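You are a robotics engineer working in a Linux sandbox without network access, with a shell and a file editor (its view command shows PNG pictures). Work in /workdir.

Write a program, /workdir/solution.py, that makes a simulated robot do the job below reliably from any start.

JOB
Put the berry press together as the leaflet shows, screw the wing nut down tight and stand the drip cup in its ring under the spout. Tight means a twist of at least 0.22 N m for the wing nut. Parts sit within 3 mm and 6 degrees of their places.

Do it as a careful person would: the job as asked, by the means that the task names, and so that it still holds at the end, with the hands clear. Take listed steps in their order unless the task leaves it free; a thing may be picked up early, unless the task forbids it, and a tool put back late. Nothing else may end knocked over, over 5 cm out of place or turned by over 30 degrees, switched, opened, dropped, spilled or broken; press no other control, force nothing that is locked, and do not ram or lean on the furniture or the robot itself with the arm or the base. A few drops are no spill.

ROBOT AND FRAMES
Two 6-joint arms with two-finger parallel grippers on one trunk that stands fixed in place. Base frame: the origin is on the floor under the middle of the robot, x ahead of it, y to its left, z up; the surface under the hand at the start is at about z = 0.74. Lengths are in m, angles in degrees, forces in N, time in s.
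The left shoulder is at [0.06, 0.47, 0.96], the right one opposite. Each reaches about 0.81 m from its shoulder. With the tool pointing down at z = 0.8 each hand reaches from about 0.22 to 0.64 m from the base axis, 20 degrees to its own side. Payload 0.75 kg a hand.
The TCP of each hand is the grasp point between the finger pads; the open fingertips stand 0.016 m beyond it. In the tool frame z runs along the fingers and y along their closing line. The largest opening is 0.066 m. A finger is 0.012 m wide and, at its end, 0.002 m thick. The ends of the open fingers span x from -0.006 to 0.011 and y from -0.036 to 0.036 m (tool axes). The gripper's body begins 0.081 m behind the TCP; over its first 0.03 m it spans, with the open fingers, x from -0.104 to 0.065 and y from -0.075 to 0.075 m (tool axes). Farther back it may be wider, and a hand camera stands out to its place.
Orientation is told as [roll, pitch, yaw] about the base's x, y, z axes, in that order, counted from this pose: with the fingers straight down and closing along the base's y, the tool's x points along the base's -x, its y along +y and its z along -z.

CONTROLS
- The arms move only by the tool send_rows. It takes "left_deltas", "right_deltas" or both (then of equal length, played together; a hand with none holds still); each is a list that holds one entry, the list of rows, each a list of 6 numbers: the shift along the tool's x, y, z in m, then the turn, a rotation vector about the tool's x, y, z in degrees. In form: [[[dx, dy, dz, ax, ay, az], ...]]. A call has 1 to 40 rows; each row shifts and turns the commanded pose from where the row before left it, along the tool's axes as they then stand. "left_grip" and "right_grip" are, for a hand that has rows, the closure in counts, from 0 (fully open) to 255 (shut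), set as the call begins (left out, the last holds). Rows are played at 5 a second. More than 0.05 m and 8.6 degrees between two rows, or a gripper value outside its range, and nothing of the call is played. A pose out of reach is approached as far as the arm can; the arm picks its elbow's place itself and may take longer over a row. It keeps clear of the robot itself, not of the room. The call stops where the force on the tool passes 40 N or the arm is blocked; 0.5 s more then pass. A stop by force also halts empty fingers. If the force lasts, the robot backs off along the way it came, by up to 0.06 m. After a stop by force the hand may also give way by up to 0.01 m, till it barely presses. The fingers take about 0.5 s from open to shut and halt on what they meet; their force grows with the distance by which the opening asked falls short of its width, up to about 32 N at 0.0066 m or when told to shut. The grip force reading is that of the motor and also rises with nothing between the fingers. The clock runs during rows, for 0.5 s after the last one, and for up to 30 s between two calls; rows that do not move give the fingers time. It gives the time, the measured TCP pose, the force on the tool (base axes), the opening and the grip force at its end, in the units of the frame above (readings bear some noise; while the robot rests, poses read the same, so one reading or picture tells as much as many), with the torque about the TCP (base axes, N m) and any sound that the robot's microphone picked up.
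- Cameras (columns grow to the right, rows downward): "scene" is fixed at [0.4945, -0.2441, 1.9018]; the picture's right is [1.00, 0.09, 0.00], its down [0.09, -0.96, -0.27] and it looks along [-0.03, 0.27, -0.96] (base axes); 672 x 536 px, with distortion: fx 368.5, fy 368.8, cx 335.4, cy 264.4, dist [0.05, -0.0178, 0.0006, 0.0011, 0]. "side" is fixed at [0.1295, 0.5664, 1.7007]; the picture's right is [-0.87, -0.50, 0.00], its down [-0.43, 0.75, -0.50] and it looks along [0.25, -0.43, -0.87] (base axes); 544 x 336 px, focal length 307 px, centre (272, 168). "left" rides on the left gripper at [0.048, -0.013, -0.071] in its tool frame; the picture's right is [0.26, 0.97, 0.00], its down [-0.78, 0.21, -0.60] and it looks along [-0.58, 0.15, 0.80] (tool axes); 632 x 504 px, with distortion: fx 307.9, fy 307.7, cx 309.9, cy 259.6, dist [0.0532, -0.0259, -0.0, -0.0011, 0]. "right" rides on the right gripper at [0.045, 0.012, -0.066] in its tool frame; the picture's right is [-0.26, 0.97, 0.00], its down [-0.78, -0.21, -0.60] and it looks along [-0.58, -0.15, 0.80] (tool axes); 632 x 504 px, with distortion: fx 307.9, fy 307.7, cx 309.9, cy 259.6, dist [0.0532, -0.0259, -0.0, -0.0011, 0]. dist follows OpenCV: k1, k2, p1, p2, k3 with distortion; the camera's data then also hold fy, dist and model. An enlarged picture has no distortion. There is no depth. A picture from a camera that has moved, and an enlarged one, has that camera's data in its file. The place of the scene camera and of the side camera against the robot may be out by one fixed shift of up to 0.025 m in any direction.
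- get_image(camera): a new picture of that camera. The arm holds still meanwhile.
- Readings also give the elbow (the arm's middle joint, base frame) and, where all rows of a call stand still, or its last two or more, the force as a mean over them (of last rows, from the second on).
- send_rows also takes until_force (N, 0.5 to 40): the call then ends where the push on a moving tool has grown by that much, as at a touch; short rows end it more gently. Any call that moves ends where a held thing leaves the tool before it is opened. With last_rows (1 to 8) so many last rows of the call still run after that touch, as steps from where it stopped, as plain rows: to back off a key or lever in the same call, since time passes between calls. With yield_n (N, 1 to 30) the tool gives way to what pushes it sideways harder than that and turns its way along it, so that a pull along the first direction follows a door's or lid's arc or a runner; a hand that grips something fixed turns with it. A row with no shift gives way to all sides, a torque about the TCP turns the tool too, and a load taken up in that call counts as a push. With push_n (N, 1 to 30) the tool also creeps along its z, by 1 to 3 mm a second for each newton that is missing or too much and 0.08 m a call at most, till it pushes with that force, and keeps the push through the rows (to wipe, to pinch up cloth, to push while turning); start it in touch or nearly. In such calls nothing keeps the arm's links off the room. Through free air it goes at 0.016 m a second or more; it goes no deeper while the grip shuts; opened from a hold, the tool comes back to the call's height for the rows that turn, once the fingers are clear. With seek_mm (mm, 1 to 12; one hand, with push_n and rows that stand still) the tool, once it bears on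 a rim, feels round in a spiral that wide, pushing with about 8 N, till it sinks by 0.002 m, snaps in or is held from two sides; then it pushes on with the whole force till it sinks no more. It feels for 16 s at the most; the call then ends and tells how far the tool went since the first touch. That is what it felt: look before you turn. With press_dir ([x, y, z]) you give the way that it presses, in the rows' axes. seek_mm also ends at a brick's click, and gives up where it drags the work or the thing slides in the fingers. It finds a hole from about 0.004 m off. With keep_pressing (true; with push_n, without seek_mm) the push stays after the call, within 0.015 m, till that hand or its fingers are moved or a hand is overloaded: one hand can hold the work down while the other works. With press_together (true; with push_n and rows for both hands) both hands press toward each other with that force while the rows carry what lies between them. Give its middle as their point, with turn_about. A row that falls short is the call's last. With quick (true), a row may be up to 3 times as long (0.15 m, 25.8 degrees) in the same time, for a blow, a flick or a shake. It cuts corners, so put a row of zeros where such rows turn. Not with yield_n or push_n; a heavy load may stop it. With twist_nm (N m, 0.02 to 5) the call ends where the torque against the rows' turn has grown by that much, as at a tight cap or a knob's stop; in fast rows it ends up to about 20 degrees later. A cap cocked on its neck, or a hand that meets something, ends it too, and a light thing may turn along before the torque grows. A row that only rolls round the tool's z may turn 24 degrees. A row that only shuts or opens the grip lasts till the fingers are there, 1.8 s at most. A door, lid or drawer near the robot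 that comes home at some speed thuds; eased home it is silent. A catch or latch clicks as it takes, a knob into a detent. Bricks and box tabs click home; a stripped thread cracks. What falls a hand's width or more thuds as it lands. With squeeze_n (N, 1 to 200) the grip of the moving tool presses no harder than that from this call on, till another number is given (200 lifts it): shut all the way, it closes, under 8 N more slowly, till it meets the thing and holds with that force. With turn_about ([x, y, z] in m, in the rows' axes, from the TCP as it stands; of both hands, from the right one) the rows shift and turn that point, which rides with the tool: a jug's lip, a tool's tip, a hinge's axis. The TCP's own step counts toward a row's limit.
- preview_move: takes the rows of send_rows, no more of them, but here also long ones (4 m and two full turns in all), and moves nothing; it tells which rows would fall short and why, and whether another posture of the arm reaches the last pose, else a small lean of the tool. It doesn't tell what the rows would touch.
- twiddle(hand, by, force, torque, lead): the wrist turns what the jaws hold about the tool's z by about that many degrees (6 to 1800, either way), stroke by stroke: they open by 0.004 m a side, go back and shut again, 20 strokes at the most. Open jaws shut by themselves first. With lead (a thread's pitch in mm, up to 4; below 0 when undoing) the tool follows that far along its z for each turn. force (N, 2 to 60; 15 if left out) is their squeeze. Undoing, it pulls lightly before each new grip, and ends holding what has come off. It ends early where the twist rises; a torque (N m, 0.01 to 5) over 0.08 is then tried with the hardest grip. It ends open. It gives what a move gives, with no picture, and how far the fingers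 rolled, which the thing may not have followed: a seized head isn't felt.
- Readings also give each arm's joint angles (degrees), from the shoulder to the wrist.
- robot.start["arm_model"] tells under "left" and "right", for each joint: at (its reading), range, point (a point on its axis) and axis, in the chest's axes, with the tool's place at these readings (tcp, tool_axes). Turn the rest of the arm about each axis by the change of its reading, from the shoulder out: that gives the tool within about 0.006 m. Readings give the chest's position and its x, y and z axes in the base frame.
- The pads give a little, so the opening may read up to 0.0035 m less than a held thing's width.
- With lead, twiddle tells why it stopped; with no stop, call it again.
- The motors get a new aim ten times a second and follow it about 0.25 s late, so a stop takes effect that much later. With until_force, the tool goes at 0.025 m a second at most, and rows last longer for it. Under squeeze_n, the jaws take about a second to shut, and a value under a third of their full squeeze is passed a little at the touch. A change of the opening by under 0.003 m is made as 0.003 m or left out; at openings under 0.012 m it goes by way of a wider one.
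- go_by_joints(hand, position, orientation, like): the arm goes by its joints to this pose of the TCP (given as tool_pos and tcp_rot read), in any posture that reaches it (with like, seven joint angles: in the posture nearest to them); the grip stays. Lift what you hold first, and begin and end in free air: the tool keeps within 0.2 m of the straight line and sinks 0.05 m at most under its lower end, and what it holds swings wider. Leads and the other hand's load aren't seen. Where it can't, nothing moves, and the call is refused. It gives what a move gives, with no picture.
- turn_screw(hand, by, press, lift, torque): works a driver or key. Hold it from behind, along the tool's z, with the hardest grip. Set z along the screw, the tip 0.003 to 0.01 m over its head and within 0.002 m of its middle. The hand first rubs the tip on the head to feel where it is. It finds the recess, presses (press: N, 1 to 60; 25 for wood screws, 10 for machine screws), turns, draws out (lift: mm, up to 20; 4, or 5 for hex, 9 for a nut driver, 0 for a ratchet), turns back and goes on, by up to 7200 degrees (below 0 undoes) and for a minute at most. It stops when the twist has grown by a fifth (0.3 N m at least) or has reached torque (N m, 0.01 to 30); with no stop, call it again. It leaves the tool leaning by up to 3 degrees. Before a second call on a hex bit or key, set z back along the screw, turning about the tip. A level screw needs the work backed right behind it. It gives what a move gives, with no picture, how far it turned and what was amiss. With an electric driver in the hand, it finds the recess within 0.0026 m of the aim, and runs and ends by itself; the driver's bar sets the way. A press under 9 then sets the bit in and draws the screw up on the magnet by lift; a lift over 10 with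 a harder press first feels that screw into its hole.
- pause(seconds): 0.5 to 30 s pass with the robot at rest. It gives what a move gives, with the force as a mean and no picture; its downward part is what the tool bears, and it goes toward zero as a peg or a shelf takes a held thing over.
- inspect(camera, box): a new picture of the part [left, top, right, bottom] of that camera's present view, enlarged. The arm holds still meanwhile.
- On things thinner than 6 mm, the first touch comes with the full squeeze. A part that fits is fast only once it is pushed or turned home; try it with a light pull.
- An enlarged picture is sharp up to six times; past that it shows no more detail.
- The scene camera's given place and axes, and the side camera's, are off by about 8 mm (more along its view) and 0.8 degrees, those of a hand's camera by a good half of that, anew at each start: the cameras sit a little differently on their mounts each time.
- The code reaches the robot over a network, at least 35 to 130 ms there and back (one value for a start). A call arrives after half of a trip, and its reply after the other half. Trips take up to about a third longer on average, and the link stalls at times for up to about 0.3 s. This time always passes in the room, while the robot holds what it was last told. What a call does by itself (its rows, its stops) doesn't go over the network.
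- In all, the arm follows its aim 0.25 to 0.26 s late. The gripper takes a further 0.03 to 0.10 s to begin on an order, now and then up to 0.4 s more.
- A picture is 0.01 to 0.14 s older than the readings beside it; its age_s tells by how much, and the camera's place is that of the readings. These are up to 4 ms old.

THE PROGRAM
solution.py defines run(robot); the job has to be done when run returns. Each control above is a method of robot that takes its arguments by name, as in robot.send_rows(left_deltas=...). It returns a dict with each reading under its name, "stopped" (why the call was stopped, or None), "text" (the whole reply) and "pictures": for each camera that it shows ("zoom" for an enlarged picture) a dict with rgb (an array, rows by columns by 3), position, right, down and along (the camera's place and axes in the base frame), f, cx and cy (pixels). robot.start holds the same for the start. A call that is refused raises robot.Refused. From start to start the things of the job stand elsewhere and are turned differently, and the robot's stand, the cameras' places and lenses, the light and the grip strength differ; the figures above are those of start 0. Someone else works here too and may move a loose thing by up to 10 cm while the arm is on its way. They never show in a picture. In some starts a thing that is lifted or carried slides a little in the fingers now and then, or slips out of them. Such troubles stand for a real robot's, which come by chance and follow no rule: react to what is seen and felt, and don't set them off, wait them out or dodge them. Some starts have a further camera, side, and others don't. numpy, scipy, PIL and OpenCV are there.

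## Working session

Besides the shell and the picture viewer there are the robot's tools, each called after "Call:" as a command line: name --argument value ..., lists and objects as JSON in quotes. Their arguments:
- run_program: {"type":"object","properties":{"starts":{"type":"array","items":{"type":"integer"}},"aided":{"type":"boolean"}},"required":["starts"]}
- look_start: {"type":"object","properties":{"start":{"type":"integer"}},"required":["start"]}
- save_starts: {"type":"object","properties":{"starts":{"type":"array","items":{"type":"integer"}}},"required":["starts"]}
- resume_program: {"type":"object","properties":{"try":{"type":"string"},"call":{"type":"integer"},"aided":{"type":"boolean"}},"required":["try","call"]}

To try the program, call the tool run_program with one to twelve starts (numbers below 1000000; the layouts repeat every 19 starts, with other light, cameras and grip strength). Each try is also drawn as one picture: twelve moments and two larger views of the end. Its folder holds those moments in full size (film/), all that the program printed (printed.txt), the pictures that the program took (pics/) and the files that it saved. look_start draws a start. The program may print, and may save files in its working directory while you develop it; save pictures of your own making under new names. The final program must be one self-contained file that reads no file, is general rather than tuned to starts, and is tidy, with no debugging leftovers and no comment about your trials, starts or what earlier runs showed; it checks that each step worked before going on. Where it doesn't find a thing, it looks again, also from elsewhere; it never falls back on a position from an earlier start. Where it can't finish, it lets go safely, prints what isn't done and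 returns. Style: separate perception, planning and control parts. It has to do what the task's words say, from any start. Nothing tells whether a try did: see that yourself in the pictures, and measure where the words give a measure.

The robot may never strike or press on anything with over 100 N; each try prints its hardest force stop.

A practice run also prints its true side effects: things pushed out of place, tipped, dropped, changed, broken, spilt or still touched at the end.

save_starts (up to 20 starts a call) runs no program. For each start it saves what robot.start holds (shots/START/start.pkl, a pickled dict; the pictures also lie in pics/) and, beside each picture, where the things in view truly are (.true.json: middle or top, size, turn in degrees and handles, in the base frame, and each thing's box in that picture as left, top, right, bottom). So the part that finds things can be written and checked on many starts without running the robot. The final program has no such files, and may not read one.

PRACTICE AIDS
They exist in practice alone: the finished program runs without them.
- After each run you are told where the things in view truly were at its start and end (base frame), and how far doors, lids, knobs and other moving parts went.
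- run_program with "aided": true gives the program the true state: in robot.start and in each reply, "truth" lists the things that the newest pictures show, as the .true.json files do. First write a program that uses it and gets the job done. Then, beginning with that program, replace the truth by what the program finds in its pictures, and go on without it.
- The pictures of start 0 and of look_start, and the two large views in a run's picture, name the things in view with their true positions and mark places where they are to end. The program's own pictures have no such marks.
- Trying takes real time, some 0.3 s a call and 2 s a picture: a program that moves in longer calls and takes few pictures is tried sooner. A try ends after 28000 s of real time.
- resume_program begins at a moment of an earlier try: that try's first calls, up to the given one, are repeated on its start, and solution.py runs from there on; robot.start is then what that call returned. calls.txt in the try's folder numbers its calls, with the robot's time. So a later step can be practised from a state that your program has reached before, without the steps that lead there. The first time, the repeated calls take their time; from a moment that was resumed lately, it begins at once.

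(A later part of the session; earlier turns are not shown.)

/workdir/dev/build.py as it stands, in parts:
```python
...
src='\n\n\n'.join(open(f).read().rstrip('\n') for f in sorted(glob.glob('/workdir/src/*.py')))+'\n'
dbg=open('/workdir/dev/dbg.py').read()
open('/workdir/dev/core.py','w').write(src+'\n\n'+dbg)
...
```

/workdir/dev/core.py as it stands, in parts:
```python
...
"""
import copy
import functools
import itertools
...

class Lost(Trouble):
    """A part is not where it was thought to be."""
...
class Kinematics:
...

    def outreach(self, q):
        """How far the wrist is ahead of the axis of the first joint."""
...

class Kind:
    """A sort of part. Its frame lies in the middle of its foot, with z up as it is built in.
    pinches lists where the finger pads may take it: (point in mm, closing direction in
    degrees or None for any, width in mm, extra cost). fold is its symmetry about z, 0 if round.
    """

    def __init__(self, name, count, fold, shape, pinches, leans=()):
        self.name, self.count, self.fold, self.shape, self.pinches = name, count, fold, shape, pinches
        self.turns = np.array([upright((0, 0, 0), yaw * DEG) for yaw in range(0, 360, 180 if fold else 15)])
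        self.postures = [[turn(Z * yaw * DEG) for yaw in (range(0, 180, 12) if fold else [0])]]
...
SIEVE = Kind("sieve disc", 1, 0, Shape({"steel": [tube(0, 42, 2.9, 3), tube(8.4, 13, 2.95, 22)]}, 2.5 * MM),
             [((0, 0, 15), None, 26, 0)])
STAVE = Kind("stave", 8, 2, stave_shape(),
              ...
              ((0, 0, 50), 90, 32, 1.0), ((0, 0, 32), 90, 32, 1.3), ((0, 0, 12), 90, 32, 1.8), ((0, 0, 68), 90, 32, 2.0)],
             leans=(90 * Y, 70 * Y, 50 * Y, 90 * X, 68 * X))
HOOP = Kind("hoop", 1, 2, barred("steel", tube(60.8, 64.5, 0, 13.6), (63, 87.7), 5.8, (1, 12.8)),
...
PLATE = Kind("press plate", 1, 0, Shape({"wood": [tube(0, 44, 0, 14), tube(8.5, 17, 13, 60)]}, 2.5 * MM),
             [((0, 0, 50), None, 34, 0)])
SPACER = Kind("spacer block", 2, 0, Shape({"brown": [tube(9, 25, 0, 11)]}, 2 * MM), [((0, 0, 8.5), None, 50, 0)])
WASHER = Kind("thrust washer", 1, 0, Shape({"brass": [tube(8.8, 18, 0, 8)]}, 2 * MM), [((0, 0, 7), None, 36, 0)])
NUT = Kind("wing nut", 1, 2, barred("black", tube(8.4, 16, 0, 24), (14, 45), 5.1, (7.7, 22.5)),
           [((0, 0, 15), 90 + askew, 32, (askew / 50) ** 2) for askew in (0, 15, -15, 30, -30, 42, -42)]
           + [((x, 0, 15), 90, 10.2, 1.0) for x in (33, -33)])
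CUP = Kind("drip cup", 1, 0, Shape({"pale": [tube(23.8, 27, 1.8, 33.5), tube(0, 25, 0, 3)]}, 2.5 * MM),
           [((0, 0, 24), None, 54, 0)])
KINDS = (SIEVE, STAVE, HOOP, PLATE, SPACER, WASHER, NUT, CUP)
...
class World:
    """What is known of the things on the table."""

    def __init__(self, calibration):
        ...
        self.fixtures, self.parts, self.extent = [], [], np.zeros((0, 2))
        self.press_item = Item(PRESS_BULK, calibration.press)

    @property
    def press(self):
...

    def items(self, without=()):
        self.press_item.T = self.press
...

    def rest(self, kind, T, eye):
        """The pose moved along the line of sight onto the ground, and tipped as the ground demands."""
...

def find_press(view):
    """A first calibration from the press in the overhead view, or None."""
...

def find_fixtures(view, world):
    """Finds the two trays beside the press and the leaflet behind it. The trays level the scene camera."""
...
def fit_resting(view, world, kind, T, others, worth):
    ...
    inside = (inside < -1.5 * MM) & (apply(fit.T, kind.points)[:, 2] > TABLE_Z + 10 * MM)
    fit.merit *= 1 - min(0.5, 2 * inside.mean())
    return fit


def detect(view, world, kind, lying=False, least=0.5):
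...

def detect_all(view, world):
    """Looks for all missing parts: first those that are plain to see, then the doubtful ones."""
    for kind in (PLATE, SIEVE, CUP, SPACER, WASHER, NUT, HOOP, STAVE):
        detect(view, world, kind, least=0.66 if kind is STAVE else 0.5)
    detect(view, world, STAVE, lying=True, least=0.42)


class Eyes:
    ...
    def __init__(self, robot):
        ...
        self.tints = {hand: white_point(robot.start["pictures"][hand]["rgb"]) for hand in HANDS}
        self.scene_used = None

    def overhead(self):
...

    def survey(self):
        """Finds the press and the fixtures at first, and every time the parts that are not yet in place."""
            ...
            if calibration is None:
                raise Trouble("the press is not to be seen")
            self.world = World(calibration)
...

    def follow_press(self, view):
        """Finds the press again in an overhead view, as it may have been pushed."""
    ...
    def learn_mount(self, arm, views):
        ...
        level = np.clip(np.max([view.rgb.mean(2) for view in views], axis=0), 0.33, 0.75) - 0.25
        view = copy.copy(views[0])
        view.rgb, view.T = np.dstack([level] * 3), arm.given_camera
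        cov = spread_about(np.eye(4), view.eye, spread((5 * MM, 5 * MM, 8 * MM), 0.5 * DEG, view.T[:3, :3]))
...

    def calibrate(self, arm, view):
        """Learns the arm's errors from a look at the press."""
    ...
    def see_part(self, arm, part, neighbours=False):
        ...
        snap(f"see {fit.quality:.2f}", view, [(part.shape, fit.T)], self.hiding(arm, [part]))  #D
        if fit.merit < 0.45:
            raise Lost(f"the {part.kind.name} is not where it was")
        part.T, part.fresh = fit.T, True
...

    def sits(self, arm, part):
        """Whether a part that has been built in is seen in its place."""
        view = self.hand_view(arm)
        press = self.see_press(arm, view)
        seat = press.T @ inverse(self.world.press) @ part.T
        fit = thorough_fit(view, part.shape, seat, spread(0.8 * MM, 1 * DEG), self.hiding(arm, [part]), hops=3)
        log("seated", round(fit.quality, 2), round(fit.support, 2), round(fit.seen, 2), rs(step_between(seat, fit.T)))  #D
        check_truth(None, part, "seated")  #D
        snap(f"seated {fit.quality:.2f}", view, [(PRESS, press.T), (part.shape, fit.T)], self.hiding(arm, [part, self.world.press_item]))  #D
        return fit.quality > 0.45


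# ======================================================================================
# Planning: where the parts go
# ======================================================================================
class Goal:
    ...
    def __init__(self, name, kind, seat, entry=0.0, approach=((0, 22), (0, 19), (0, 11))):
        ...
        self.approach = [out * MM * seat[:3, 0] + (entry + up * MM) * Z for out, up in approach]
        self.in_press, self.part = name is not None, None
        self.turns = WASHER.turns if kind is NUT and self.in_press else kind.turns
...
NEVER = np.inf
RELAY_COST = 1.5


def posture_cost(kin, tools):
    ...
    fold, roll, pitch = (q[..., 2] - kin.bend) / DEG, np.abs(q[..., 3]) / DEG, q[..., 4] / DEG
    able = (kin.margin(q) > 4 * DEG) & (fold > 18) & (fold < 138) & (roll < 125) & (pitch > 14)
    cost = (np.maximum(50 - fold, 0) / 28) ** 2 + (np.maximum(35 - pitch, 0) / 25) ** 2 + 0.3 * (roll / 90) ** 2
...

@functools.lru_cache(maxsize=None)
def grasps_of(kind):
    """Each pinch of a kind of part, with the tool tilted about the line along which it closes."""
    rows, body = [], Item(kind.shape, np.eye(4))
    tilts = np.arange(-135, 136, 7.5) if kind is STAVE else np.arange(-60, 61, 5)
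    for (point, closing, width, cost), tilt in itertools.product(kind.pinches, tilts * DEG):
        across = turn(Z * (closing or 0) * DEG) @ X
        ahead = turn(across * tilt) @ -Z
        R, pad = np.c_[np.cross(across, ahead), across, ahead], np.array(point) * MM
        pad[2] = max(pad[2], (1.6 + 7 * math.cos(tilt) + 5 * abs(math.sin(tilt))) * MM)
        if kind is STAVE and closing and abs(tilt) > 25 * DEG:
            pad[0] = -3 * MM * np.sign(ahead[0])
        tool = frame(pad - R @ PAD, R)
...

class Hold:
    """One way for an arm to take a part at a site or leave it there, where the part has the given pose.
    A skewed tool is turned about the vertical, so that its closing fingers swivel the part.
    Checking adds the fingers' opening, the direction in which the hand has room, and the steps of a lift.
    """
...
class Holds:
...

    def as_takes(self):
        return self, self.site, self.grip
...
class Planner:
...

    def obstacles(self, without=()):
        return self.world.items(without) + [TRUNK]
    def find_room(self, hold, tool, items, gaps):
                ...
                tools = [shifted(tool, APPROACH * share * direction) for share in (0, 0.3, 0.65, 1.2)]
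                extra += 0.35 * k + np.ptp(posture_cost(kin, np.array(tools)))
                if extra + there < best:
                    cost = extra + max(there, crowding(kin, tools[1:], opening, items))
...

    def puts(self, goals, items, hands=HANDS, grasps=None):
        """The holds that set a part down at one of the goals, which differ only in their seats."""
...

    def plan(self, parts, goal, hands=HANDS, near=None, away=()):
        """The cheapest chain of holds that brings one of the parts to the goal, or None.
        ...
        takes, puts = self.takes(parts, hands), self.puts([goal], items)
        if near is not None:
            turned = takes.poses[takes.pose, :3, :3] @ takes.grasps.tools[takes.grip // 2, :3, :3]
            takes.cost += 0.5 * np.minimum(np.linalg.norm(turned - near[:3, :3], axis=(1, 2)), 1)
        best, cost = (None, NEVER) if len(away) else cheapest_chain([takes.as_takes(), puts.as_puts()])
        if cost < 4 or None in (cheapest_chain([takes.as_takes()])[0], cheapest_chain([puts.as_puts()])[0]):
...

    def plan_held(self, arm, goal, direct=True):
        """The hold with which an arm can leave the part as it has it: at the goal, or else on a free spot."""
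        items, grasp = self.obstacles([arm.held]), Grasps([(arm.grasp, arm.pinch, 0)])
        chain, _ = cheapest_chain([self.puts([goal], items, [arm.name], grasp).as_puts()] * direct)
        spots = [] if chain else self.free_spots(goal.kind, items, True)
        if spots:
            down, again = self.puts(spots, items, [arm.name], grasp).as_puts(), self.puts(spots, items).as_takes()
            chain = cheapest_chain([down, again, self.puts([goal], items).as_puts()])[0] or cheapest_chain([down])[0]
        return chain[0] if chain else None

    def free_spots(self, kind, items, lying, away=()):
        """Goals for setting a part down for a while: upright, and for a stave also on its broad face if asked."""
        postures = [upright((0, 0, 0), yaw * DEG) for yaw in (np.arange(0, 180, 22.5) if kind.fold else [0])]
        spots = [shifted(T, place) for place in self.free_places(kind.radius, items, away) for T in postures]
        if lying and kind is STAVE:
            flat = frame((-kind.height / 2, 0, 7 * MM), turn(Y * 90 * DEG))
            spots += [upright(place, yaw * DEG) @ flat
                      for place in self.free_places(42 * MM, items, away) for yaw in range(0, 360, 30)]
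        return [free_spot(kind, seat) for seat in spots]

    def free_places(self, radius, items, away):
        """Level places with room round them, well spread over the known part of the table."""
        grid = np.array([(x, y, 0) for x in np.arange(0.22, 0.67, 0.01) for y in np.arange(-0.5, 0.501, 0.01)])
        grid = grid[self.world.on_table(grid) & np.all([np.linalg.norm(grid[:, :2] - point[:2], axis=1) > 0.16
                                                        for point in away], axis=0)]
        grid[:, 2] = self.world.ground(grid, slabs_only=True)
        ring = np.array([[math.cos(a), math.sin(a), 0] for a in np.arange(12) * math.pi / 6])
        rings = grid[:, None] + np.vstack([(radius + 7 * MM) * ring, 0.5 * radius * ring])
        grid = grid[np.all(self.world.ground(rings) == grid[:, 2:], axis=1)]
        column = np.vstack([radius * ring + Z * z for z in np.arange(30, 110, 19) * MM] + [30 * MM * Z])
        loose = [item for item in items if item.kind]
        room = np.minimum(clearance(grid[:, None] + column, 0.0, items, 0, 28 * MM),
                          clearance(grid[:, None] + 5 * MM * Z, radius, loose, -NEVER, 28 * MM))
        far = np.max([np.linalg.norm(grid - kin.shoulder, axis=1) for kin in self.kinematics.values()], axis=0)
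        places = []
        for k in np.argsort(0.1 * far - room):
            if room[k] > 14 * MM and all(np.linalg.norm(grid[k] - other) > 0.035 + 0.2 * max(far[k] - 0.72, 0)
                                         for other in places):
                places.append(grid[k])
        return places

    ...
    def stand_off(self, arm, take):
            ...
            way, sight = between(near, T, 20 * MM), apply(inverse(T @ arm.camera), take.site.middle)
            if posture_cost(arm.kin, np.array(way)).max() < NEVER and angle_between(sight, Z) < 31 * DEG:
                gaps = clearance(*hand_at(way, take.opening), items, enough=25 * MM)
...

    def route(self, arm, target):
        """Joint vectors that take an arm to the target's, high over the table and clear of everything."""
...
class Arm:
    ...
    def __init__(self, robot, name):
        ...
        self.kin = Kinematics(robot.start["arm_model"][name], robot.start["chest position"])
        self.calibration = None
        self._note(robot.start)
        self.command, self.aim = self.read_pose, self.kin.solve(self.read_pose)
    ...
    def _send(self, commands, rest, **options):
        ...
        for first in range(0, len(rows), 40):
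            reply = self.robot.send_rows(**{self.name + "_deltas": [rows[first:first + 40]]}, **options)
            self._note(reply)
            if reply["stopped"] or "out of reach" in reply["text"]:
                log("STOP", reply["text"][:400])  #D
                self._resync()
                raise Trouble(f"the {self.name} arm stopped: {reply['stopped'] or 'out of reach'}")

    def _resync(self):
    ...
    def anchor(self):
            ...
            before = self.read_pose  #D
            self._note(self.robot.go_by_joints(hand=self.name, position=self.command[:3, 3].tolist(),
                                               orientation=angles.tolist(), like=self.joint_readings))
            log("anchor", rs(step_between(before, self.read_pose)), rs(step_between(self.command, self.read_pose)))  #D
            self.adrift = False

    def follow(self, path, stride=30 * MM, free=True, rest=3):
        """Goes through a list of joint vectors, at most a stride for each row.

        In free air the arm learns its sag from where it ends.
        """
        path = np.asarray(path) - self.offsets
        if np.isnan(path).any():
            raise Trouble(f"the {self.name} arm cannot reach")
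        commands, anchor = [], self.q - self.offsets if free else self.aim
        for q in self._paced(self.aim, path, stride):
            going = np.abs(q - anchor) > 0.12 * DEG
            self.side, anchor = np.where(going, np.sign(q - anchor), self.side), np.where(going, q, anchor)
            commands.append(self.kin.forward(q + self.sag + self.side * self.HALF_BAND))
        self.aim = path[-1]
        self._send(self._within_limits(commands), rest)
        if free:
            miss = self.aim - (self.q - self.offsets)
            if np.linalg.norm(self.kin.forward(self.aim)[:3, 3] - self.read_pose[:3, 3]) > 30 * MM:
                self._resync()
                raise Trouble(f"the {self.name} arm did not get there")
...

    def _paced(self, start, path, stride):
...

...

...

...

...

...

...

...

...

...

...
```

```bash
cd /workdir && export OMP_NUM_THREADS=1 && python3 - <<'E'
import sys; sys.path.insert(0,'dev')
from ed import *
# ---- kinematics
sub('15','''    def outreach(self, q):''','''    def with_limits(self, low, high):
        """The same arm with its joints' limits moved by these amounts."""
        other = copy.copy(self)
        other.low, other.high = self.low + low, self.high + high
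        return other

    def outreach(self, q):''')
# ---- models
sub('20','''degrees or None for any, width in mm, extra cost). fold is its symmetry about z, 0 if round.
    """

    def __init__(self, name, count, fold, shape, pinches, leans=()):
        self.name, self.count, self.fold, self.shape, self.pinches = name, count, fold, shape, pinches
''','''degrees or None for any, width in mm, extra cost). rests lists where fingertips may rest to
    drag it. fold is its symmetry about z, 0 if round. leans are the ways in which it may lie.
    """

    def __init__(self, name, count, fold, shape, pinches, rests=(), leans=()):
        self.name, self.count, self.fold, self.shape, self.pinches = name, count, fold, shape, pinches
        self.rests = np.reshape(rests, (-1, 3)) * MM
''')
sub('20','''class Kind:''','''def circle(radius, z, count=12):
    angles = np.arange(count) * 2 * math.pi / count
    return np.c_[radius * np.cos(angles), radius * np.sin(angles), np.full(count, z)]


class Kind:''')
sub('20','[((0, 0, 15), None, 26, 0)])','[((0, 0, 15), None, 26, 0)], circle(33, 3))')
sub('20','''             leans=(90 * Y, 70 * Y''','''             [(x, 0, z) for x in (-7, 7) for z in (14, 46)], (90 * Y, 70 * Y''')
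sub('20','[((0, 0, 50), None, 34, 0)])','[((0, 0, 50), None, 34, 0)], circle(34, 14))')
sub('20','''2 * MM), [((0, 0, 8.5), None, 50, 0)])''','''2 * MM), [((0, 0, 8.5), None, 50, 0)],
              [circle(14, 11), circle(19, 11)])''')
sub('20','''2 * MM), [((0, 0, 7), None, 36, 0)])''','''2 * MM), [((0, 0, 7), None, 36, 0)],
              circle(12, 8))''')
sub('20','''for x in (33, -33)])''','''for x in (33, -33)], circle(11, 24))''')
sub('20','''           [((0, 0, 24), None, 54, 0)])''','''           [((0, 0, 24), None, 54, 0), ((25.4, 0, 29), 0, 3.2, 5.0)])''')
# ---- world
sub('36','''        self.press_item = Item(PRESS_BULK, calibration.press)
''','''        self.press_item = Item(PRESS_BULK, calibration.press)
        self.letdowns = []
''')
sub('36','''    """What is known of the things on the table."""''','''    """What is known of the things on the table. letdowns holds the parts that were not where they seemed to be."""''')
sub('36','''    def items(self, without=()):''','''    def loose(self, kind):
        return [part for part in self.parts if part.kind is kind and not part.placed]

    def items(self, without=()):''')
sub('36','''    def rest(self, kind, T, eye):''','''    def level_places(self, radius, cell=2 * MM):
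        """Points, a centimetre apart, round which the table or a slab on it is level within a radius."""
        corner, heights = np.array([0.1, -0.62]), np.zeros((350, 620), np.uint8)
        solids = [apply(item.T, solid.corners) for item in self.items(self.parts) for solid in item.shape.solids]
        for corners in sorted(solids, key=lambda corners: corners[:, 2].max()):
            if corners[:, 2].min() < TABLE_Z + 25 * MM:
                outline = cv2.convexHull(np.int32((corners[:, 1::-1] - corner[::-1]) / cell))
                cv2.fillConvexPoly(heights, outline, round((corners[:, 2].max() - TABLE_Z) / MM) + 10)
        disc = cv2.getStructuringElement(cv2.MORPH_ELLIPSE, (2 * round(radius / cell) + 1,) * 2)
        level = (cv2.erode(heights, disc) == cv2.dilate(heights, disc)) & (heights < 35)
        points = np.c_[corner + 5 * cell * np.argwhere(level[::5, ::5]), np.zeros(level[::5, ::5].sum())]
        points = points[self.on_table(points)]
        points[:, 2] = self.ground(points)
        return points[points[:, 2] < self.ground(points, slabs_only=True) + MM]

    def rest(self, kind, T, eye):''')
# ---- detect
cut('37','def find_press(view)','def find_fixtures','''def press_guesses(view):
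    """Rough poses of the press, from the largest red patches in a view."""
    mask = cv2.morphologyEx(np.uint8(view.colour_map("red") > 0.5), cv2.MORPH_OPEN, np.ones((5, 5)))
    _, _, stats, middles = cv2.connectedComponentsWithStats(mask)
    for k in np.argsort(-stats[1:, 4])[:2] + 1:
        place = view.at_height(middles[k], TABLE_Z + DISH_FLOOR)[0] - DISH_FLOOR * Z
        poses = [upright(place, yaw * DEG) for yaw in range(0, 360, 6)]
        for _, T in slide_search(view, PRESS, poses, 25 * MM, resolution=400)[:1]:
            yield T


def find_press(view, others=()):
    """A first calibration from the press in the overhead view, or None. Other views may show where to look."""
    for source in (view, *others):
        for T in press_guesses(source):
            calibration = Calibration(view.T, T)
            fit = refine(view, PRESS, T, calibration.doubt(None, T), reach=10 if source is view else 30)
            if fit.quality > (0.55 if source is view else 0.45):
                calibration.learn(None, fit, T)
                return calibration
    return None


''')
sub('37','''    fit.merit *= 1 - min(0.5, 2 * inside.mean())
''','''    fit.merit *= 1 - min(0.5, 2 * inside.mean())
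    fit.merit *= 0.8 ** sum(item.kind is kind and np.linalg.norm(item.middle - apply(fit.T, kind.shape.middle)) < 25 * MM
                            for item in world.letdowns)
''')
cut('37','def detect_all',None,'''def detect_all(view, world):
    """Looks for all missing parts that are plain to see."""
    for kind in (PLATE, SIEVE, CUP, SPACER, WASHER, NUT, HOOP, STAVE):
        detect(view, world, kind, least=0.66 if kind is STAVE else 0.5)
    detect(view, world, STAVE, lying=True, least=0.6)
''')
# ---- eyes
cut('38','    def survey(self):','    def follow_press','''    def survey(self, wanted=None):
        """Finds the press and the fixtures at first, and every time the parts that are not yet in place.

        If no part of a wanted kind is plain to see, a doubtful one will do.
        """
        view = self.overhead()
        if self.world is None:
            pictures = [picture for name, picture in self.robot.start["pictures"].items() if name != "scene"]
            calibration = find_press(view, [View(picture, white_point(picture["rgb"])) for picture in pictures])
            if calibration is None:
                raise Trouble("the press is not to be seen")
            self.world = World(calibration)
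        if not self.world.fixtures:
            find_fixtures(view, self.world)
        view.T = self.world.calibration.scene
        self.world.parts = [part for part in self.world.parts if part.placed]
        if self.scene_used is not None:
            self.follow_press(view)
        detect_all(view, self.world)
        if wanted is not None and not self.world.loose(wanted):
            detect(view, self.world, wanted, lying=True, least=0.42)
        self.scene_used = view.T
        log("survey", [(part.kind.name[:6], round(float(part.merit), 2)) for part in self.world.parts if not part.placed and part.merit < 0.7], len(self.world.parts))  #D
        snap("survey", view, [(item.shape, item.T) for item in self.world.fixtures + self.world.parts])  #D

    def search(self, arm, kind):
        """Looks for a kind of part with a hand's camera."""
        view = self.hand_view(arm)
        view.usable = ~self.blind[arm.name]
        detect(view, self.world, kind, lying=True, least=0.6)
        snap("search", view, [(item.shape, item.T) for item in self.world.loose(kind)])  #D

''')
sub('38','''        self.scene_used = None
''','''        self.scene_used, self.blind = None, {}
''')
sub('38','''        view = copy.copy(views[0])
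''','''        self.blind[arm.name] = cv2.dilate(np.uint8(level < 0.2), np.ones((9, 9))) > 0
        view = copy.copy(views[0])
''')
sub('38','''        if fit.merit < 0.45:
            raise Lost''','''        if fit.merit < 0.42:
            self.world.letdowns.append(part)
            raise Lost''')
cut('38','    def sits(self','@@@@',None) if 0 else None
cut('38','    def sits(self',None,'''    def sits(self, arm, part):
        """Whether a part that has been built in is seen in its place."""
        view = self.hand_view(arm)
        press = self.see_press(arm, view)
        seat = press.T @ inverse(self.world.press) @ part.T
        cov = spread(2 * MM, 4 * DEG) if part.kind is CUP else spread(0.8 * MM, 1 * DEG)
        fit = thorough_fit(view, part.shape, seat, cov, self.hiding(arm, [part]), hops=3)
        step = step_between(seat, fit.T)
        log("seated", round(fit.quality, 2), round(fit.support, 2), round(fit.seen, 2), rs(step))  #D
        check_truth(None, part, "seated")  #D
        snap(f"seated {fit.quality:.2f}", view, [(PRESS, press.T), (part.shape, fit.T)], self.hiding(arm, [part, self.world.press_item]))  #D
        return (fit.quality > 0.45 and np.linalg.norm(step[:2]) < 2.8 * MM and abs(step[2]) < 4 * MM
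                and np.linalg.norm(step[3:]) < 4 * DEG)
''')
# ---- planner
sub('42','kin.margin(q) > 4 * DEG','kin.margin(q) > 3.5 * DEG')
sub('42','''RELAY_COST = 1.5
''','''RELAY_COST = 1.5
DRAG_DEPTH = 7 * MM
''')
sub('42','''class Hold:''','''@functools.lru_cache(maxsize=None)
def touches():
    """Poses of the tool in which the lowest corner of its shut fingertips rests on the origin."""
    rows = []
    for bearing, tilt, roll in itertools.product(range(0, 360, 15), range(20, 56, 5), range(0, 360, 30)):
        R = turn(Z * bearing * DEG) @ turn(Y * tilt * DEG) @ turn(Z * roll * DEG) @ TOOL_DOWN
        corner = FINGERTIP - np.sign(R[2].round(3)) * [4.8 * MM, 1.7 * MM, 0]
        rows.append((frame(-R @ corner, R), 0.0, 0.0))
    return Grasps(rows)


class Hold:''')
sub('42','''    Checking adds the fingers' opening, the direction in which the hand has room, and the steps of a lift.''','''    Checking adds the fingers' opening, the direction in which the hand has room, and the steps of a lift or drag.''')
sub('42','''                extra += 0.35 * k + np.ptp(posture_cost(kin, np.array(tools)))
''','''                postures = posture_cost(kin, np.array(tools))
                extra += 0.35 * k + postures.max() - min(postures.min(), 100)
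''')
sub('42','''    def obstacles(self, without=()):''','''    def stretched(self):
        """A planner that goes closer to the joints' limits."""
        return Planner(self.world, {hand: kin.with_limits(-1.6 * DEG, 1.6 * DEG) for hand, kin in self.kinematics.items()})

    def obstacles(self, without=()):''')
sub('42','''    def puts(self, goals, items''','''    def take_cost(self, part):
        return cheapest_chain([self.takes([part]).as_takes()])[1]

    def puts(self, goals, items''')
sub('42','''    def plan(self, parts, goal, hands=HANDS, near=None, away=()):''','''    def plan(self, goal, parts, hands=HANDS, near=None, away=()):''')
cut('42','    def plan_held','    def free_spots','''    def plan_held(self, arm, goal, direct=True):
        """The hold with which an arm can leave the part as it has it: at the goal, or else on a free spot."""
        items, grasp = self.obstacles([arm.held]), Grasps([(arm.grasp, arm.pinch, 0)])
        chain = cheapest_chain([self.puts([goal], items, [arm.name], grasp).as_puts()])[0] if direct else None
        if chain is None:
            spots = self.free_spots(goal.kind, items, True)
            origin = [free_spot(goal.kind, arm.held.T)]
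            down = self.puts(spots or origin, items, [arm.name], grasp).as_puts()
            onward = [self.puts(spots or origin, items).as_takes(), self.puts([goal], items).as_puts()]
            chain = (cheapest_chain([down] + onward)[0] or cheapest_chain([down])[0]
                     or cheapest_chain([self.puts(origin, items, [arm.name], grasp).as_puts()])[0])
        return chain[0] if chain else None

    def drag_ends(self, part):
        """Shifts along which a part can slide to where it is easier to take, with their costs, cheapest first."""
        start, others, ends = part.T, self.obstacles([part]), []
        points = apply(start, part.kind.points)
        points[:, 2] = np.maximum(points[:, 2], points[:, 2].min() + 4.5 * MM)
        least = min(clearance(points, 0.0, others), 4 * MM) - 1 * MM
        for direction in circle(1, 0, 16):
            for length in np.arange(20, 141, 20) * MM:
                passed = points + direction * (length - np.array([[[0]], [[10 * MM]]]))
                if clearance(passed, 0.0, others).min() < least or not self.world.on_table(
                        (part.middle + direction * (length + 20 * MM))[None])[0]:
                    break
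                if round(length / MM) in (40, 80, 120):
                    part.T = shifted(start, direction * length)
                    ends.append((self.take_cost(part) + length / (80 * MM), direction * length))
                    part.T = start
        return sorted((end for end in ends if end[0] < NEVER), key=lambda end: end[0])

    def drag(self, parts, hands=HANDS, near=None):
        """A chain of one hold with which shut fingertips drag one of the parts to where it can be taken, or None."""
        reacher = self.stretched()
        for part in parts:
            rests = [point for point in apply(part.T, part.kind.rests)
                     if np.all(part.distance(point + np.outer((3, -1), Z * MM)) * [1, -1] > [2 * MM, 0.5 * MM])]
            others, ends = self.obstacles([part]), self.drag_ends(part) if rests else []

            def check(hold):
                kin, tool = reacher.kinematics[hold.hand], hold.tool(hold.pose)
                cost = reacher.find_room(hold, shifted(tool, 3 * MM * Z), others + [part], np.zeros(1))
                for end_cost, shift in ends if cost < NEVER else ():
                    hold.lift, tools = [shift], [shifted(tool, shift * share) for share in (0, 0.25, 0.5, 0.75, 1)]
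                    if (angle_between(shift, (hold.pose[:3, 3] - part.middle) * [1, 1, 0]) < 75 * DEG
                            and posture_cost(kin, frame(-DRAG_DEPTH * Z) @ np.array(tools)).max() < NEVER):
                        extra = crowding(kin, tools + [shifted(tools[-1], APPROACH * Z)], 0.0, others)
                        if extra < NEVER:
                            return max(cost, extra) + end_cost - ends[0][0]
                return NEVER

            if ends:
                holds = Holds({hand: reacher.kinematics[hand] for hand in hands}, touches(), [part],
                              [np.array([frame(point) for point in rests])], [frame(-DRAG_DEPTH * Z)], check)
                holds.cost += 0.04 * np.linalg.norm((holds.poses[holds.pose, :3, 3] - part.middle)[:, :2], axis=1) / MM
                holds.prefer(near)
                chain = cheapest_chain([holds.as_takes()])[0]
                if chain:
                    return chain
        return None

    def shadowed(self, goals):
        """The loose parts that no hand could take once the goals for the kinds before theirs are met."""
        world, found = copy.copy(self.world), []
        world.parts = [part for part in self.world.parts if part.placed]
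        for kind, group in itertools.groupby(goals, lambda goal: goal.kind):
            found += [part for part in self.world.loose(kind)
                      if kind is not STAVE and Planner(world, self.kinematics).take_cost(part) > 6]
            world.parts += [Item(kind.shape, goal.seat, kind) for goal in group]
        return found

    def in_the_way(self, parts, goal):
        """Loose parts near the given ones or their goal, nearest first."""
        points = np.array([part.middle for part in parts] + [goal.seat[:3, 3]])
        gaps = {other: other.distance(points).min() for other in self.world.parts if not other.placed and other not in parts}
        return sorted((other for other in gaps if gaps[other] < 0.14), key=gaps.get), points

''')
sub('42','''        if near is not None:
            turned = takes.poses[takes.pose, :3, :3] @ takes.grasps.tools[takes.grip // 2, :3, :3]
            takes.cost += 0.5 * np.minimum(np.linalg.norm(turned - near[:3, :3], axis=(1, 2)), 1)
''','''        takes.prefer(near)
''')
sub('42','''    def as_takes(self):''','''    def prefer(self, tool):
        """Makes the holds dearer the more their tool is turned from the given pose, if there is one."""
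        if tool is not None:
            turned = self.poses[self.pose, :3, :3] @ self.grasps.tools[self.grip // 2, :3, :3]
            self.cost += 0.5 * np.minimum(np.linalg.norm(turned - tool[:3, :3], axis=(1, 2)), 1)

    def as_takes(self):''')
cut('42','''        grid = np.array([(x, y, 0) for x in np.arange(0.22''','''        loose = [item for item in items if item.kind]''','''        grid = self.world.level_places(radius + 6 * MM)
        for point in away:
            grid = grid[np.linalg.norm(grid[:, :2] - point[:2], axis=1) > 0.16]
        column = np.vstack([circle(radius, z) for z in np.arange(30, 110, 19) * MM] + [30 * MM * Z])
''')
sub('42','''            if posture_cost(arm.kin, np.array(way)).max() < NEVER and angle_between(sight, Z) < 31 * DEG:''','''            if (posture_cost(self.kinematics[arm.name], np.array(way)).max() < NEVER and arm.straight([near] + way)
                    and angle_between(sight, Z) < 31 * DEG):''')
sub('42','''    def route(self, arm, target):''','''    def line_gap(self, arm, T, opening):
        """The least gap that a hand keeps on the straight way to a pose, past its first millimetres."""
        way = between(arm.aimed_pose, T, 10 * MM)
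        if not arm.straight([arm.aimed_pose] + way):
            return -NEVER
        return clearance(*hand_at(way, opening), self.obstacles([arm.held]), enough=20 * MM).min()

    def way_out(self, arm):
        """A pose a little way off, to which a hand can withdraw from among things; None if there is no need or way."""
        T = arm.aimed_pose
        if self.line_gap(arm, T, arm.opening) >= 20 * MM:
            return None
        ends = [shifted(T, 45 * MM * unit(Z * up - T[:3, 2] * (1 - up))) for up in (0, 0.5, 1)]
        gaps = [self.line_gap(arm, end, arm.opening) for end in ends]
        return ends[np.argmax(gaps)] if max(gaps) > -NEVER else None

    def route(self, arm, target):''')
# ---- arm
sub('50','''        self.calibration = None
        self._note''','''        self.calibration, self.limits = None, (self.kin.low + 1.7 * DEG, self.kin.high - 1.7 * DEG)
        self._note''')
sub('50','''            reply = self.robot.send_rows(**{self.name + "_deltas": [rows[first:first + 40]]}, **options)
            self._note(reply)
''','''            try:
                reply = self.robot.send_rows(**{self.name + "_deltas": [rows[first:first + 40]]}, **options)
            except self.robot.Refused as refusal:
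                self._resync()
                raise Trouble(f"the {self.name} arm refused a move: {refusal}") from refusal
            self._note(reply)
''')
sub('50','''            self._note(self.robot.go_by_joints(hand=self.name, position=self.command[:3, 3].tolist(),
                                               orientation=angles.tolist(), like=self.joint_readings))
            log("anchor", rs(step_between(before, self.read_pose)), rs(step_between(self.command, self.read_pose)))  #D
            self.adrift = False
''','''            with contextlib.suppress(self.robot.Refused):
                self._note(self.robot.go_by_joints(hand=self.name, position=self.command[:3, 3].tolist(),
                                                   orientation=angles.tolist(), like=self.joint_readings))
                self.adrift = False
            log("anchor", rs(step_between(before, self.read_pose)), rs(step_between(self.command, self.read_pose)))  #D
''')
sub('00','import copy\n','import contextlib\nimport copy\n')
cut('50','    def follow(self','    def _paced','''    def follow(self, path, stride=30 * MM, free=True, rest=3):
        """Goes through a list of joint vectors, at most a stride for each row.

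        In free air the arm learns its sag from where it ends, and on a long way also shortly before.
        """
        path = np.asarray(path) - self.offsets
        if np.isnan(path).any():
            raise Trouble(f"the {self.name} arm cannot reach")
        rows = self._paced(self.aim, path, stride)
        if free and len(rows) * stride > 0.2:
            self._play(rows[:-3], free, rest)
            rows = self._paced(self.aim, rows[-3:], stride)
        self._play(rows, free, rest)

    def _play(self, rows, free, rest):
        commands, anchor = [], self.q - self.offsets if free else self.aim
        for q in rows:
            going = np.abs(q - anchor) > 0.12 * DEG
            self.side, anchor = np.where(going, np.sign(q - anchor), self.side), np.where(going, q, anchor)
            commands.append(self.kin.forward(np.clip(q + self.sag + self.side * self.HALF_BAND, *self.limits)))
        self.aim = rows[-1]
        self._send(self._within_limits(commands), rest)
        if free:
            miss = self.aimed_q - self.q
            if np.linalg.norm(self.miss(self.aimed_pose, PAD)) > 14 * MM: log("  miss", self.name, r1(self.miss(self.aimed_pose, PAD)), r1(miss, 1 / DEG), r1(self.sag, 1 / DEG), r1(self.q, 1 / DEG, 0))  #D
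            if np.linalg.norm(self.miss(self.aimed_pose, PAD)) > 55 * MM:
                self._resync()
                raise Trouble(f"the {self.name} arm did not get there")
            self.sag = np.clip(self.sag + 0.7 * miss, -3.5 * DEG, 3.5 * DEG)

''')
cut('50','    def through(self','    def miss(','''    def straight(self, poses):
        """Whether the joints can follow a dense row of poses."""
        path = self.kin.solve(np.array(poses))
        return np.all(np.abs(np.diff(path, axis=0)) < 30 * DEG) and self.kin.margin(path[1:]).min() > -2 * DEG

    def through(self, poses, stride=12 * MM, free=True, rest=3):
        """Goes on straight lines through the poses."""
        fine = [self.aimed_pose]
        for T in poses:
            fine += between(fine[-1], T, 8 * MM)
        if not self.straight(fine):
            raise Trouble(f"the {self.name} arm cannot reach")
        self.follow(self.kin.solve(np.array(fine[1:])), stride, free, rest)

''')
cut('50','    def settle(self','    def friction','')
sub('50','''    def holding_at(self''','''    def has_part(self):
        return self.held is not None and self.opening > max(self.pinch - 5 * MM, 0.5 * MM)

    def holding_at(self''')
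# ---- job
cut('60','    def prepare(self)','    def calibrate','''    def prepare(self):
        """Clears the view, surveys the table and measures the errors of both arms."""
        if self.world is None:
            for arm in self.arms.values():
                arm.follow([arm.q - np.array([0, 8, 0, 0, 0, 0]) * DEG, PARKED[arm.name]])
            self.eyes.survey()
            self.world = self.eyes.world
            self.planner = Planner(self.world, {hand: arm.kin for hand, arm in self.arms.items()})
        for arm in self.arms.values():
            arm.calibration = self.world.calibration
            self.calibrate(arm)
        for hand, arm in self.arms.items():
            arm.kin = self.planner.kinematics[hand] = arm.kin.with_limits(arm.offsets, arm.offsets)
        self.eyes.settle_survey()
        self.goals = [goal for step in leaflet_goals(self.world.press) for goal in self.planner.hardest_first(step)]
        return True

''')
sub('60','self.world, self.planner, self.steps, self.active = None, None, [], None','self.world, self.planner, self.active = None, None, None\n        self.goals, self.tight, self.drags = [], False, 0')
cut('60','    def approach(self','    def pick','''    def approach(self, plan, parts):
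        """Has a chain of holds planned for one of the parts, and goes over it with a hand near that part.

        Returns the chain, or None if there is none.
        """
        chain, planner = plan(parts), self.planner.stretched()
        for _ in range(4):
            if chain is None:
                break
            log("=====", describe(chain))  #D
            take = chain[0]
            arm, part, tool = self.arms[take.hand], take.site, take.tool(take.pose)
            self.travel(arm, planner.stand_off(arm, take))
            part.fresh = False
            self.eyes.see_part(arm, part, neighbours=True)
            chain = plan([part], [arm.name], tool) or plan(parts)
            if chain and (chain[0].hand, chain[0].site) == (arm.name, part):
                take = chain[0]
                near = shifted(take.tool(take.pose), 1.2 * APPROACH * take.room)
                if (np.linalg.norm(step_between(tool, near)[3:]) > 25 * DEG
                        or planner.line_gap(arm, near, take.opening) < 2 * MM):
                    self.travel(arm, planner.stand_off(arm, take))
                log("chain", describe(chain))  #D
                return chain
        return None

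    def reach(self, take):
        """Brings the fingers to just in front of a part, after a last look at it; returns the tool's pose on it."""
        arm, part = self.arms[take.hand], take.site
        relative = inverse(part.T) @ take.pose
        arm.set_opening(take.opening)
        arm.through([shifted(take.tool(take.pose), share * APPROACH * take.room) for share in (1.2, 1)], 20 * MM)
        self.eyes.see_part(arm, part)
        check_truth(self, part, "near")  #D
        tool = take.tool(part.T @ relative)
        arm.through([shifted(tool, distance * MM * take.room) for distance in (30, 18)])
        arm.through([shifted(tool, 6 * MM * take.room)])
        return tool

    def drag(self, hold):
        """Rests the shut fingertips on a part and slides it along the table."""
        arm, tool = self.arms[hold.hand], self.reach(hold)
        pressed = shifted(tool, -DRAG_DEPTH * Z)
        log("drag from", r1(arm.miss(tool, FINGERTIP)), r1(arm.force, 1), r1(arm.q, 1 / DEG), r1(hold.lift[0]))  #D
        arm.through([tool, pressed], 4 * MM, free=False)
        for share in np.linspace(0, 1, 5)[1:]:
            log("drag", r1(arm.miss(shifted(tool, (share - 0.25) * hold.lift[0]), FINGERTIP)), r1(arm.force, 1))  #D
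            arm.through([shifted(pressed, share * hold.lift[0])], 5 * MM, free=False)
        snap("dragged", self.eyes.hand_view(arm), [])  #D
        arm.through([shifted(tool, hold.lift[0] + APPROACH * Z)], free=False)
        self.survey(hold.site.kind)

''')
cut('60','    def pick(self','''        arm.through([tool], free=False)''','''    def pick(self, take):
        """Takes up a part."""
        arm, part = self.arms[take.hand], take.site
        part.T = take.pose
        tool = self.reach(take)
''')
sub('60','''            raise Lost(f"the fingers did not''','''            self.world.letdowns.append(part)
            raise Lost(f"the fingers did not''')
sub('60','if goal.in_press and height > 4 * MM:','if goal.in_press and height > 7 * MM:')
sub('60','''        if goal.in_press and not self.eyes.sits(arm, part):
            log("DOUBT", goal.name)  #D
''','''        if goal.in_press and not self.eyes.sits(arm, part):
            self.inspect(arm, goal)

    def inspect(self, arm, goal):
        """Looks from elsewhere at a part that was not seen to sit. If it then turns up loose, its goal is open again."""
        part, visited = goal.part, [arm.q]
        for _ in range(2):
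            visited.append(self.planner.new_vantage(arm, part.middle, 0.2, visited))
            self.travel(arm, visited[-1])
            if self.eyes.sits(arm, part):
                return
        log("DOUBT", goal.name)  #D
        part.placed = False
        self.survey()
        if sum(other.kind is part.kind for other in self.world.parts) == part.kind.count:
            goal.part = None
            raise Trouble(f"the {part.kind.name} has not stayed in its place")
        part.placed, goal.doubtful = True, True
        self.world.parts.append(part)
''')
sub('40','self.in_press, self.part = name is not None, None','self.in_press, self.part, self.doubtful = name is not None, None, False')
sub('60','''            raise Trouble("the wing nut is stuck above the washer")
''','''            raise Trouble("the wing nut is stuck above the washer")
        self.tight = True
        self.survey()
        return True
''')
cut('60','    def fulfil(self','def pinched','''    def next_goal(self, kind):
        return next(goal for goal in self.goals if goal.kind is kind and goal.part is None)

    def carry(self, parts, planner=None, away=()):
        """Takes one of the parts one stage on its way; tells whether there was a way."""
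        goal = self.next_goal(parts[0].kind)
        chain = self.approach(functools.partial((planner or self.planner).plan, goal, away=away), parts)
        if chain:
            self.pick(chain[0])
            self.put(chain[1], goal)
        return bool(chain)

    def pull(self, parts):
        """Drags one of the parts into reach; tells whether there was a way. Every third turn is left to other means."""
        self.drags += 1
        chain = self.drags % 3 and self.approach(self.planner.drag, parts)
        if chain:
            self.drag(chain[0])
        return bool(chain)

    def make_room(self, parts, goal):
        """Carries off a part that may be in the way; tells whether there was one."""
        others, points = self.planner.in_the_way(parts, goal)
        return any(self.carry([other], away=points) for other in others[:4])

    def find(self, kind):
        """The loose parts of a kind. If none is known, looks again from above and then with the hands' cameras."""
        if not self.world.loose(kind):
            self.survey(kind)
        for arm, point in itertools.product(self.arms.values(), SEARCH_POINTS):
            if self.world.loose(kind):
                break
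            with contextlib.suppress(Trouble):
                side = np.sign(arm.kin.shoulder[1])
                self.travel(arm, self.planner.new_vantage(arm, point * [1, side, 1], 0.3, []))
                arm.set_opening(FULL_OPENING)
                self.eyes.search(arm, kind)
        if not self.world.loose(kind):
            raise Missing(f"no {kind.name} is to be found")
        return self.world.loose(kind)

    def advance(self, goal):
        """Makes one move toward a goal; tells whether it is met."""
        if goal.part is None:
            parts = self.find(goal.kind)
            if not (self.carry(parts) or self.pull(parts) or self.carry(parts, self.planner.stretched())
                    or self.make_room(parts, goal)):
                raise Missing(f"no {goal.kind.name} can be brought to its place")
        return goal.part is not None

    def look_ahead(self):
        """Gets a part out from behind the press while it can still be reached; tells whether all is done that can be."""
        return not any(self.carry([part], away=[self.world.press[:3, 3]]) or self.pull([part])
                       for part in self.planner.shadowed(self.goals))

    def recover(self, direct):
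        """Gets back to a known state: a held part is put down, or else the table is looked over again."""
        arm = self.active
        if arm is not None and arm.has_part():
            goal = self.next_goal(arm.held.kind)
            put = self.planner.plan_held(arm, goal, direct and goal is next(g for g in self.goals if g.part is None))
            if put is None:
                raise Trouble(f"there is no place for the {goal.kind.name}")
            self.put(put, goal)
        elif self.world is not None:
            self.survey()

    def survey(self, wanted=None):
        """Clears the view and looks the table over again."""
        self.park()
        before = self.world.press
        self.eyes.survey(wanted)
        for goal in self.goals:
            goal.seat = self.world.press @ inverse(before) @ goal.seat

    def persist(self, name, step, tries):
        """Repeats a step till it tells that it is done, and recovers from trouble on the way."""
        troubles, upset = [], False
        for _ in range(tries):
            try:
                if upset:
                    self.recover(direct=len(troubles) % 2)
                upset = False
                if step():
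                    return
            except (Trouble, np.linalg.LinAlgError) as trouble:
                print(f"{name}: {trouble}")
                log("TROUBLE", name, trouble)  #D
                troubles, upset = troubles + [trouble], True
                if sum(isinstance(earlier, Missing) for earlier in troubles) == 3:
                    break
        raise Trouble(f"{name} did not work out")

    def assemble(self):
        self.persist("looking round", self.prepare, 3)
        checkpoint(self, "ready")  #D
        with contextlib.suppress(Trouble):
            self.persist("looking ahead", self.look_ahead, 8)
        for goal in self.goals:
            log("#####", goal.name)  #D
            self.persist(goal.name, functools.partial(self.advance, goal), 20)
            if goal.kind is NUT:
                checkpoint(self, "nut on")  #D
                self.persist("tightening", functools.partial(self.tighten, goal.part), 5)

    def finish(self):
        """Sets down what a hand still holds, takes the hands clear and tells what is not done."""
        for _ in range(2):
            with contextlib.suppress(Trouble):
                if self.active is not None and self.active.has_part():
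                    self.recover(direct=False)
        with contextlib.suppress(Trouble):
            self.park()
        undone = [goal.name for goal in self.goals if goal.part is None] if self.goals else ["all steps"]
        undone += ["tightening the wing nut"] * (not self.tight)
        unsure = [goal.name for goal in self.goals if goal.doubtful]
        print("Not done: " + ", ".join(undone) if undone else "The press is together, the nut is tight, the cup is in its ring.")
        if unsure:
            print("Built in, but not seen to sit: " + ", ".join(unsure))


''')
sub('60','''        arm, self.active = self.active, None
        if arm is not None:
            arm.follow(self.planner.route(arm, PARKED[arm.name]))
            arm.anchor()
''','''        """Takes the working arm out of the way and out of the scene camera's view."""
        arm = self.active
        if arm is not None:
            if not arm.has_part():
                arm.held, end = None, self.planner.way_out(arm)
                if end is not None:
                    arm.through([end], free=False)
            arm.follow(self.planner.route(arm, PARKED[arm.name]))
            arm.anchor()
        self.active = None
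''')
sub('60','''TRIAL_SPOTS =''','''SEARCH_POINTS = np.array([(x, y, TABLE_Z) for x, y in ((0.3, 0.1), (0.3, 0.45), (0.55, 0.5), (0.58, 0.2))])

TRIAL_SPOTS =''')
open(P('60'),'a').write('''

def run(robot):
    job = Job(robot)
    try:
        job.assemble()
    except Trouble as trouble:
        print(f"Giving up: {trouble}")
    finally:
        job.finish()
''')
cut('00','class Lost',None,'''class Missing(Trouble):
    """No part of a kind is to be found or within reach."""
''')
for f in ('38','60'): sub(f,'raise Lost(','raise Trouble(',0)
E
cat > dev/e_full.py <<'E'
import traceback
plain_run=run
def run(robot):
    DBG['keep']=True
    try: plain_run(Spy(robot))
    except Exception: log(traceback.format_exc()); print('EXC')
    import resource; log('cpu',time.process_time(),'MB',resource.getrusage(0).ru_maxrss/1024)
E
sed -i 's/c=P.plan(parts,goal) if parts else None/c=P.plan(goal,parts) if parts else None/' dev/plan.py
python3 - <<'E'
s=open('/workdir/dev/dbg.py').read()
s=s.replace("        return f\"{n}:{h.hand[0]}","        if h.width==0: return f\"DRAG {n}:{h.hand[0]} {h.cost:.1f} r{np.linalg.norm((h.pose[:3,3]-s.middle)[:2])*1000:.0f} t{f(h.tool(h.pose))} by{r1(h.lift[0][:2],1000,0)}\"\n        return f\"{n}:{h.hand[0]}")
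open('/workdir/dev/dbg.py','w').write(s)
E
python3 dev/build.py; cat > dev/t.py <<'E'
import sys; sys.path.insert(0,'dev')
from plan import *
for s in eval(sys.argv[1]):
    w=load(s); P=Planner(w,KIN); t=time.time()
    goals=list(itertools.chain(*leaflet_goals(w.press)))
    sh=P.shadowed(goals); print(s,f'{time.time()-t:.0f}s',[q.kind.name for q in sh],flush=True)
    for q in sh:
        t=time.time(); g=next(g for g in goals if g.kind is q.kind)
        c=P.plan(g,[q],away=[w.press[:3,3]]); print('   ',describe(c) if c else None,f'{time.time()-t:.0f}s'); t=time.time()
        c=P.drag([q]); print('   ',describe(c) if c else None,f'{time.time()-t:.0f}s',flush=True)
E
(timeout 500 python3 dev/t.py "range(0,19,2)" > /tmp/p1 2>&1 & timeout 500 python3 dev/t.py "range(1,19,2)" > /tmp/p2 2>&1; wait); cat /tmp/p1 /tmp/p2
```

```text
0 0s []
2 0s []
4 0s ['spacer block']
    None 0s
    None 3s
6 0s []
8 0s []
10 0s []
12 0s []
14 0s ['spacer block']
    None 0s
    DRAG at[62,1]:r 1.8 r14 t45 by[-15.0, -37.0] 4s
16 0s ['spacer block']
    None 0s
    DRAG at[64,6]:l 1.7 r14 t35 by[-40.0, 0.0] 2s
18 0s ['wing nut']
    None 0s
    DRAG at[76,-33]:r 1.3 r11 t40 by[-40.0, 0.0] 0s
1 1s []
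3 0s []
5 0s ['drip cup']
    at[63,7]:l 1.2 w54z24 t-35 o66 > spot[52,60]:l 0.7 w54z24 t-35 o66 > spot[52,60]:l 0.0 w54z24 t-5 o66 > drip :l 0.0 w54z24 t-5 o66 1s
    None 0s
7 0s []
9 0s []
11 0s []
13 0s []
15 0s []
17 0s []
```

```bash
cd /workdir && export OMP_NUM_THREADS=1 && cat > dev/t2.py <<'E'
import sys; sys.path.insert(0,'dev')
from plan import *
w=load(4); P=Planner(w,KIN); part=max(w.loose(SPACER),key=lambda q:min(np.linalg.norm(q.middle-k.shoulder) for k in KIN.values()))
print([(round(c,1),r1(s[:2],1000,0)) for c,s in P.drag_ends(part)])
R=P.stretched(); others=P.obstacles([part])
print([(q.kind.name,r1(q.middle,1000,0)) for q in w.parts if np.linalg.norm(q.middle-part.middle)<.25])
for r in (14,19,21.5):
  for depth in (7,4):
    rests=apply(part.T,circle(r,11,24)*MM)
    H=Holds({'right':R.kinematics['right']},touches(),[part],[np.array([frame(p) for p in rests])],[frame(-depth*MM*Z)],lambda h:0)
    res=[]
    for n in range(len(H.cost)):
        h=H.confirm(n); T=h.tool(h.pose); pts,rr=arm_at(KIN['right'],[shifted(T,3*MM*Z)],0.0)
        worst=min(((it.distance(pts[0])-rr).min(),it.kind.name if it.kind else 'fix') for it in others)
        res.append((round(worst[0]*1000),worst[1],round(h.cost,1),round(angle_between(T[:3,2],-Z)/DEG)))
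    print(r,depth,len(res),sorted(res,reverse=True)[:3])
E
python3 dev/t2.py | sed 's/np.float64//g'
```

```text
[]
[('drip cup', [600.0, -65.0, 756.0]), ('spacer block', [613.0, 31.0, 745.0]), ('stave', [604.0, 114.0, 779.0])]
14 7 5 [(0, 'fix', (2.1), 50), (-10, 'fix', (2.4), 55), (-10, 'fix', (2.4), 55)]
14 4 46 [(8, 'fix', (2.1), 50), (7, 'fix', (2.1), 50), (7, 'fix', (2.1), 50)]
19 7 60 [(8, 'fix', (2.1), 50), (8, 'fix', (1.9), 50), (7, 'fix', (2.1), 50)]
19 4 129 [(11, 'fix', (1.2), 45), (10, 'fix', (1.2), 45), (8, 'fix', (2.1), 50)]
21.5 7 128 [(12, 'drip cup', (1.2), 45), (10, 'fix', (1.6), 45), (10, 'fix', (1.6), 45)]
21.5 4 184 [(16, 'drip cup', (1.6), 45), (16, 'drip cup', (1.6), 45), (15, 'fix', (1.6), 45)]
```

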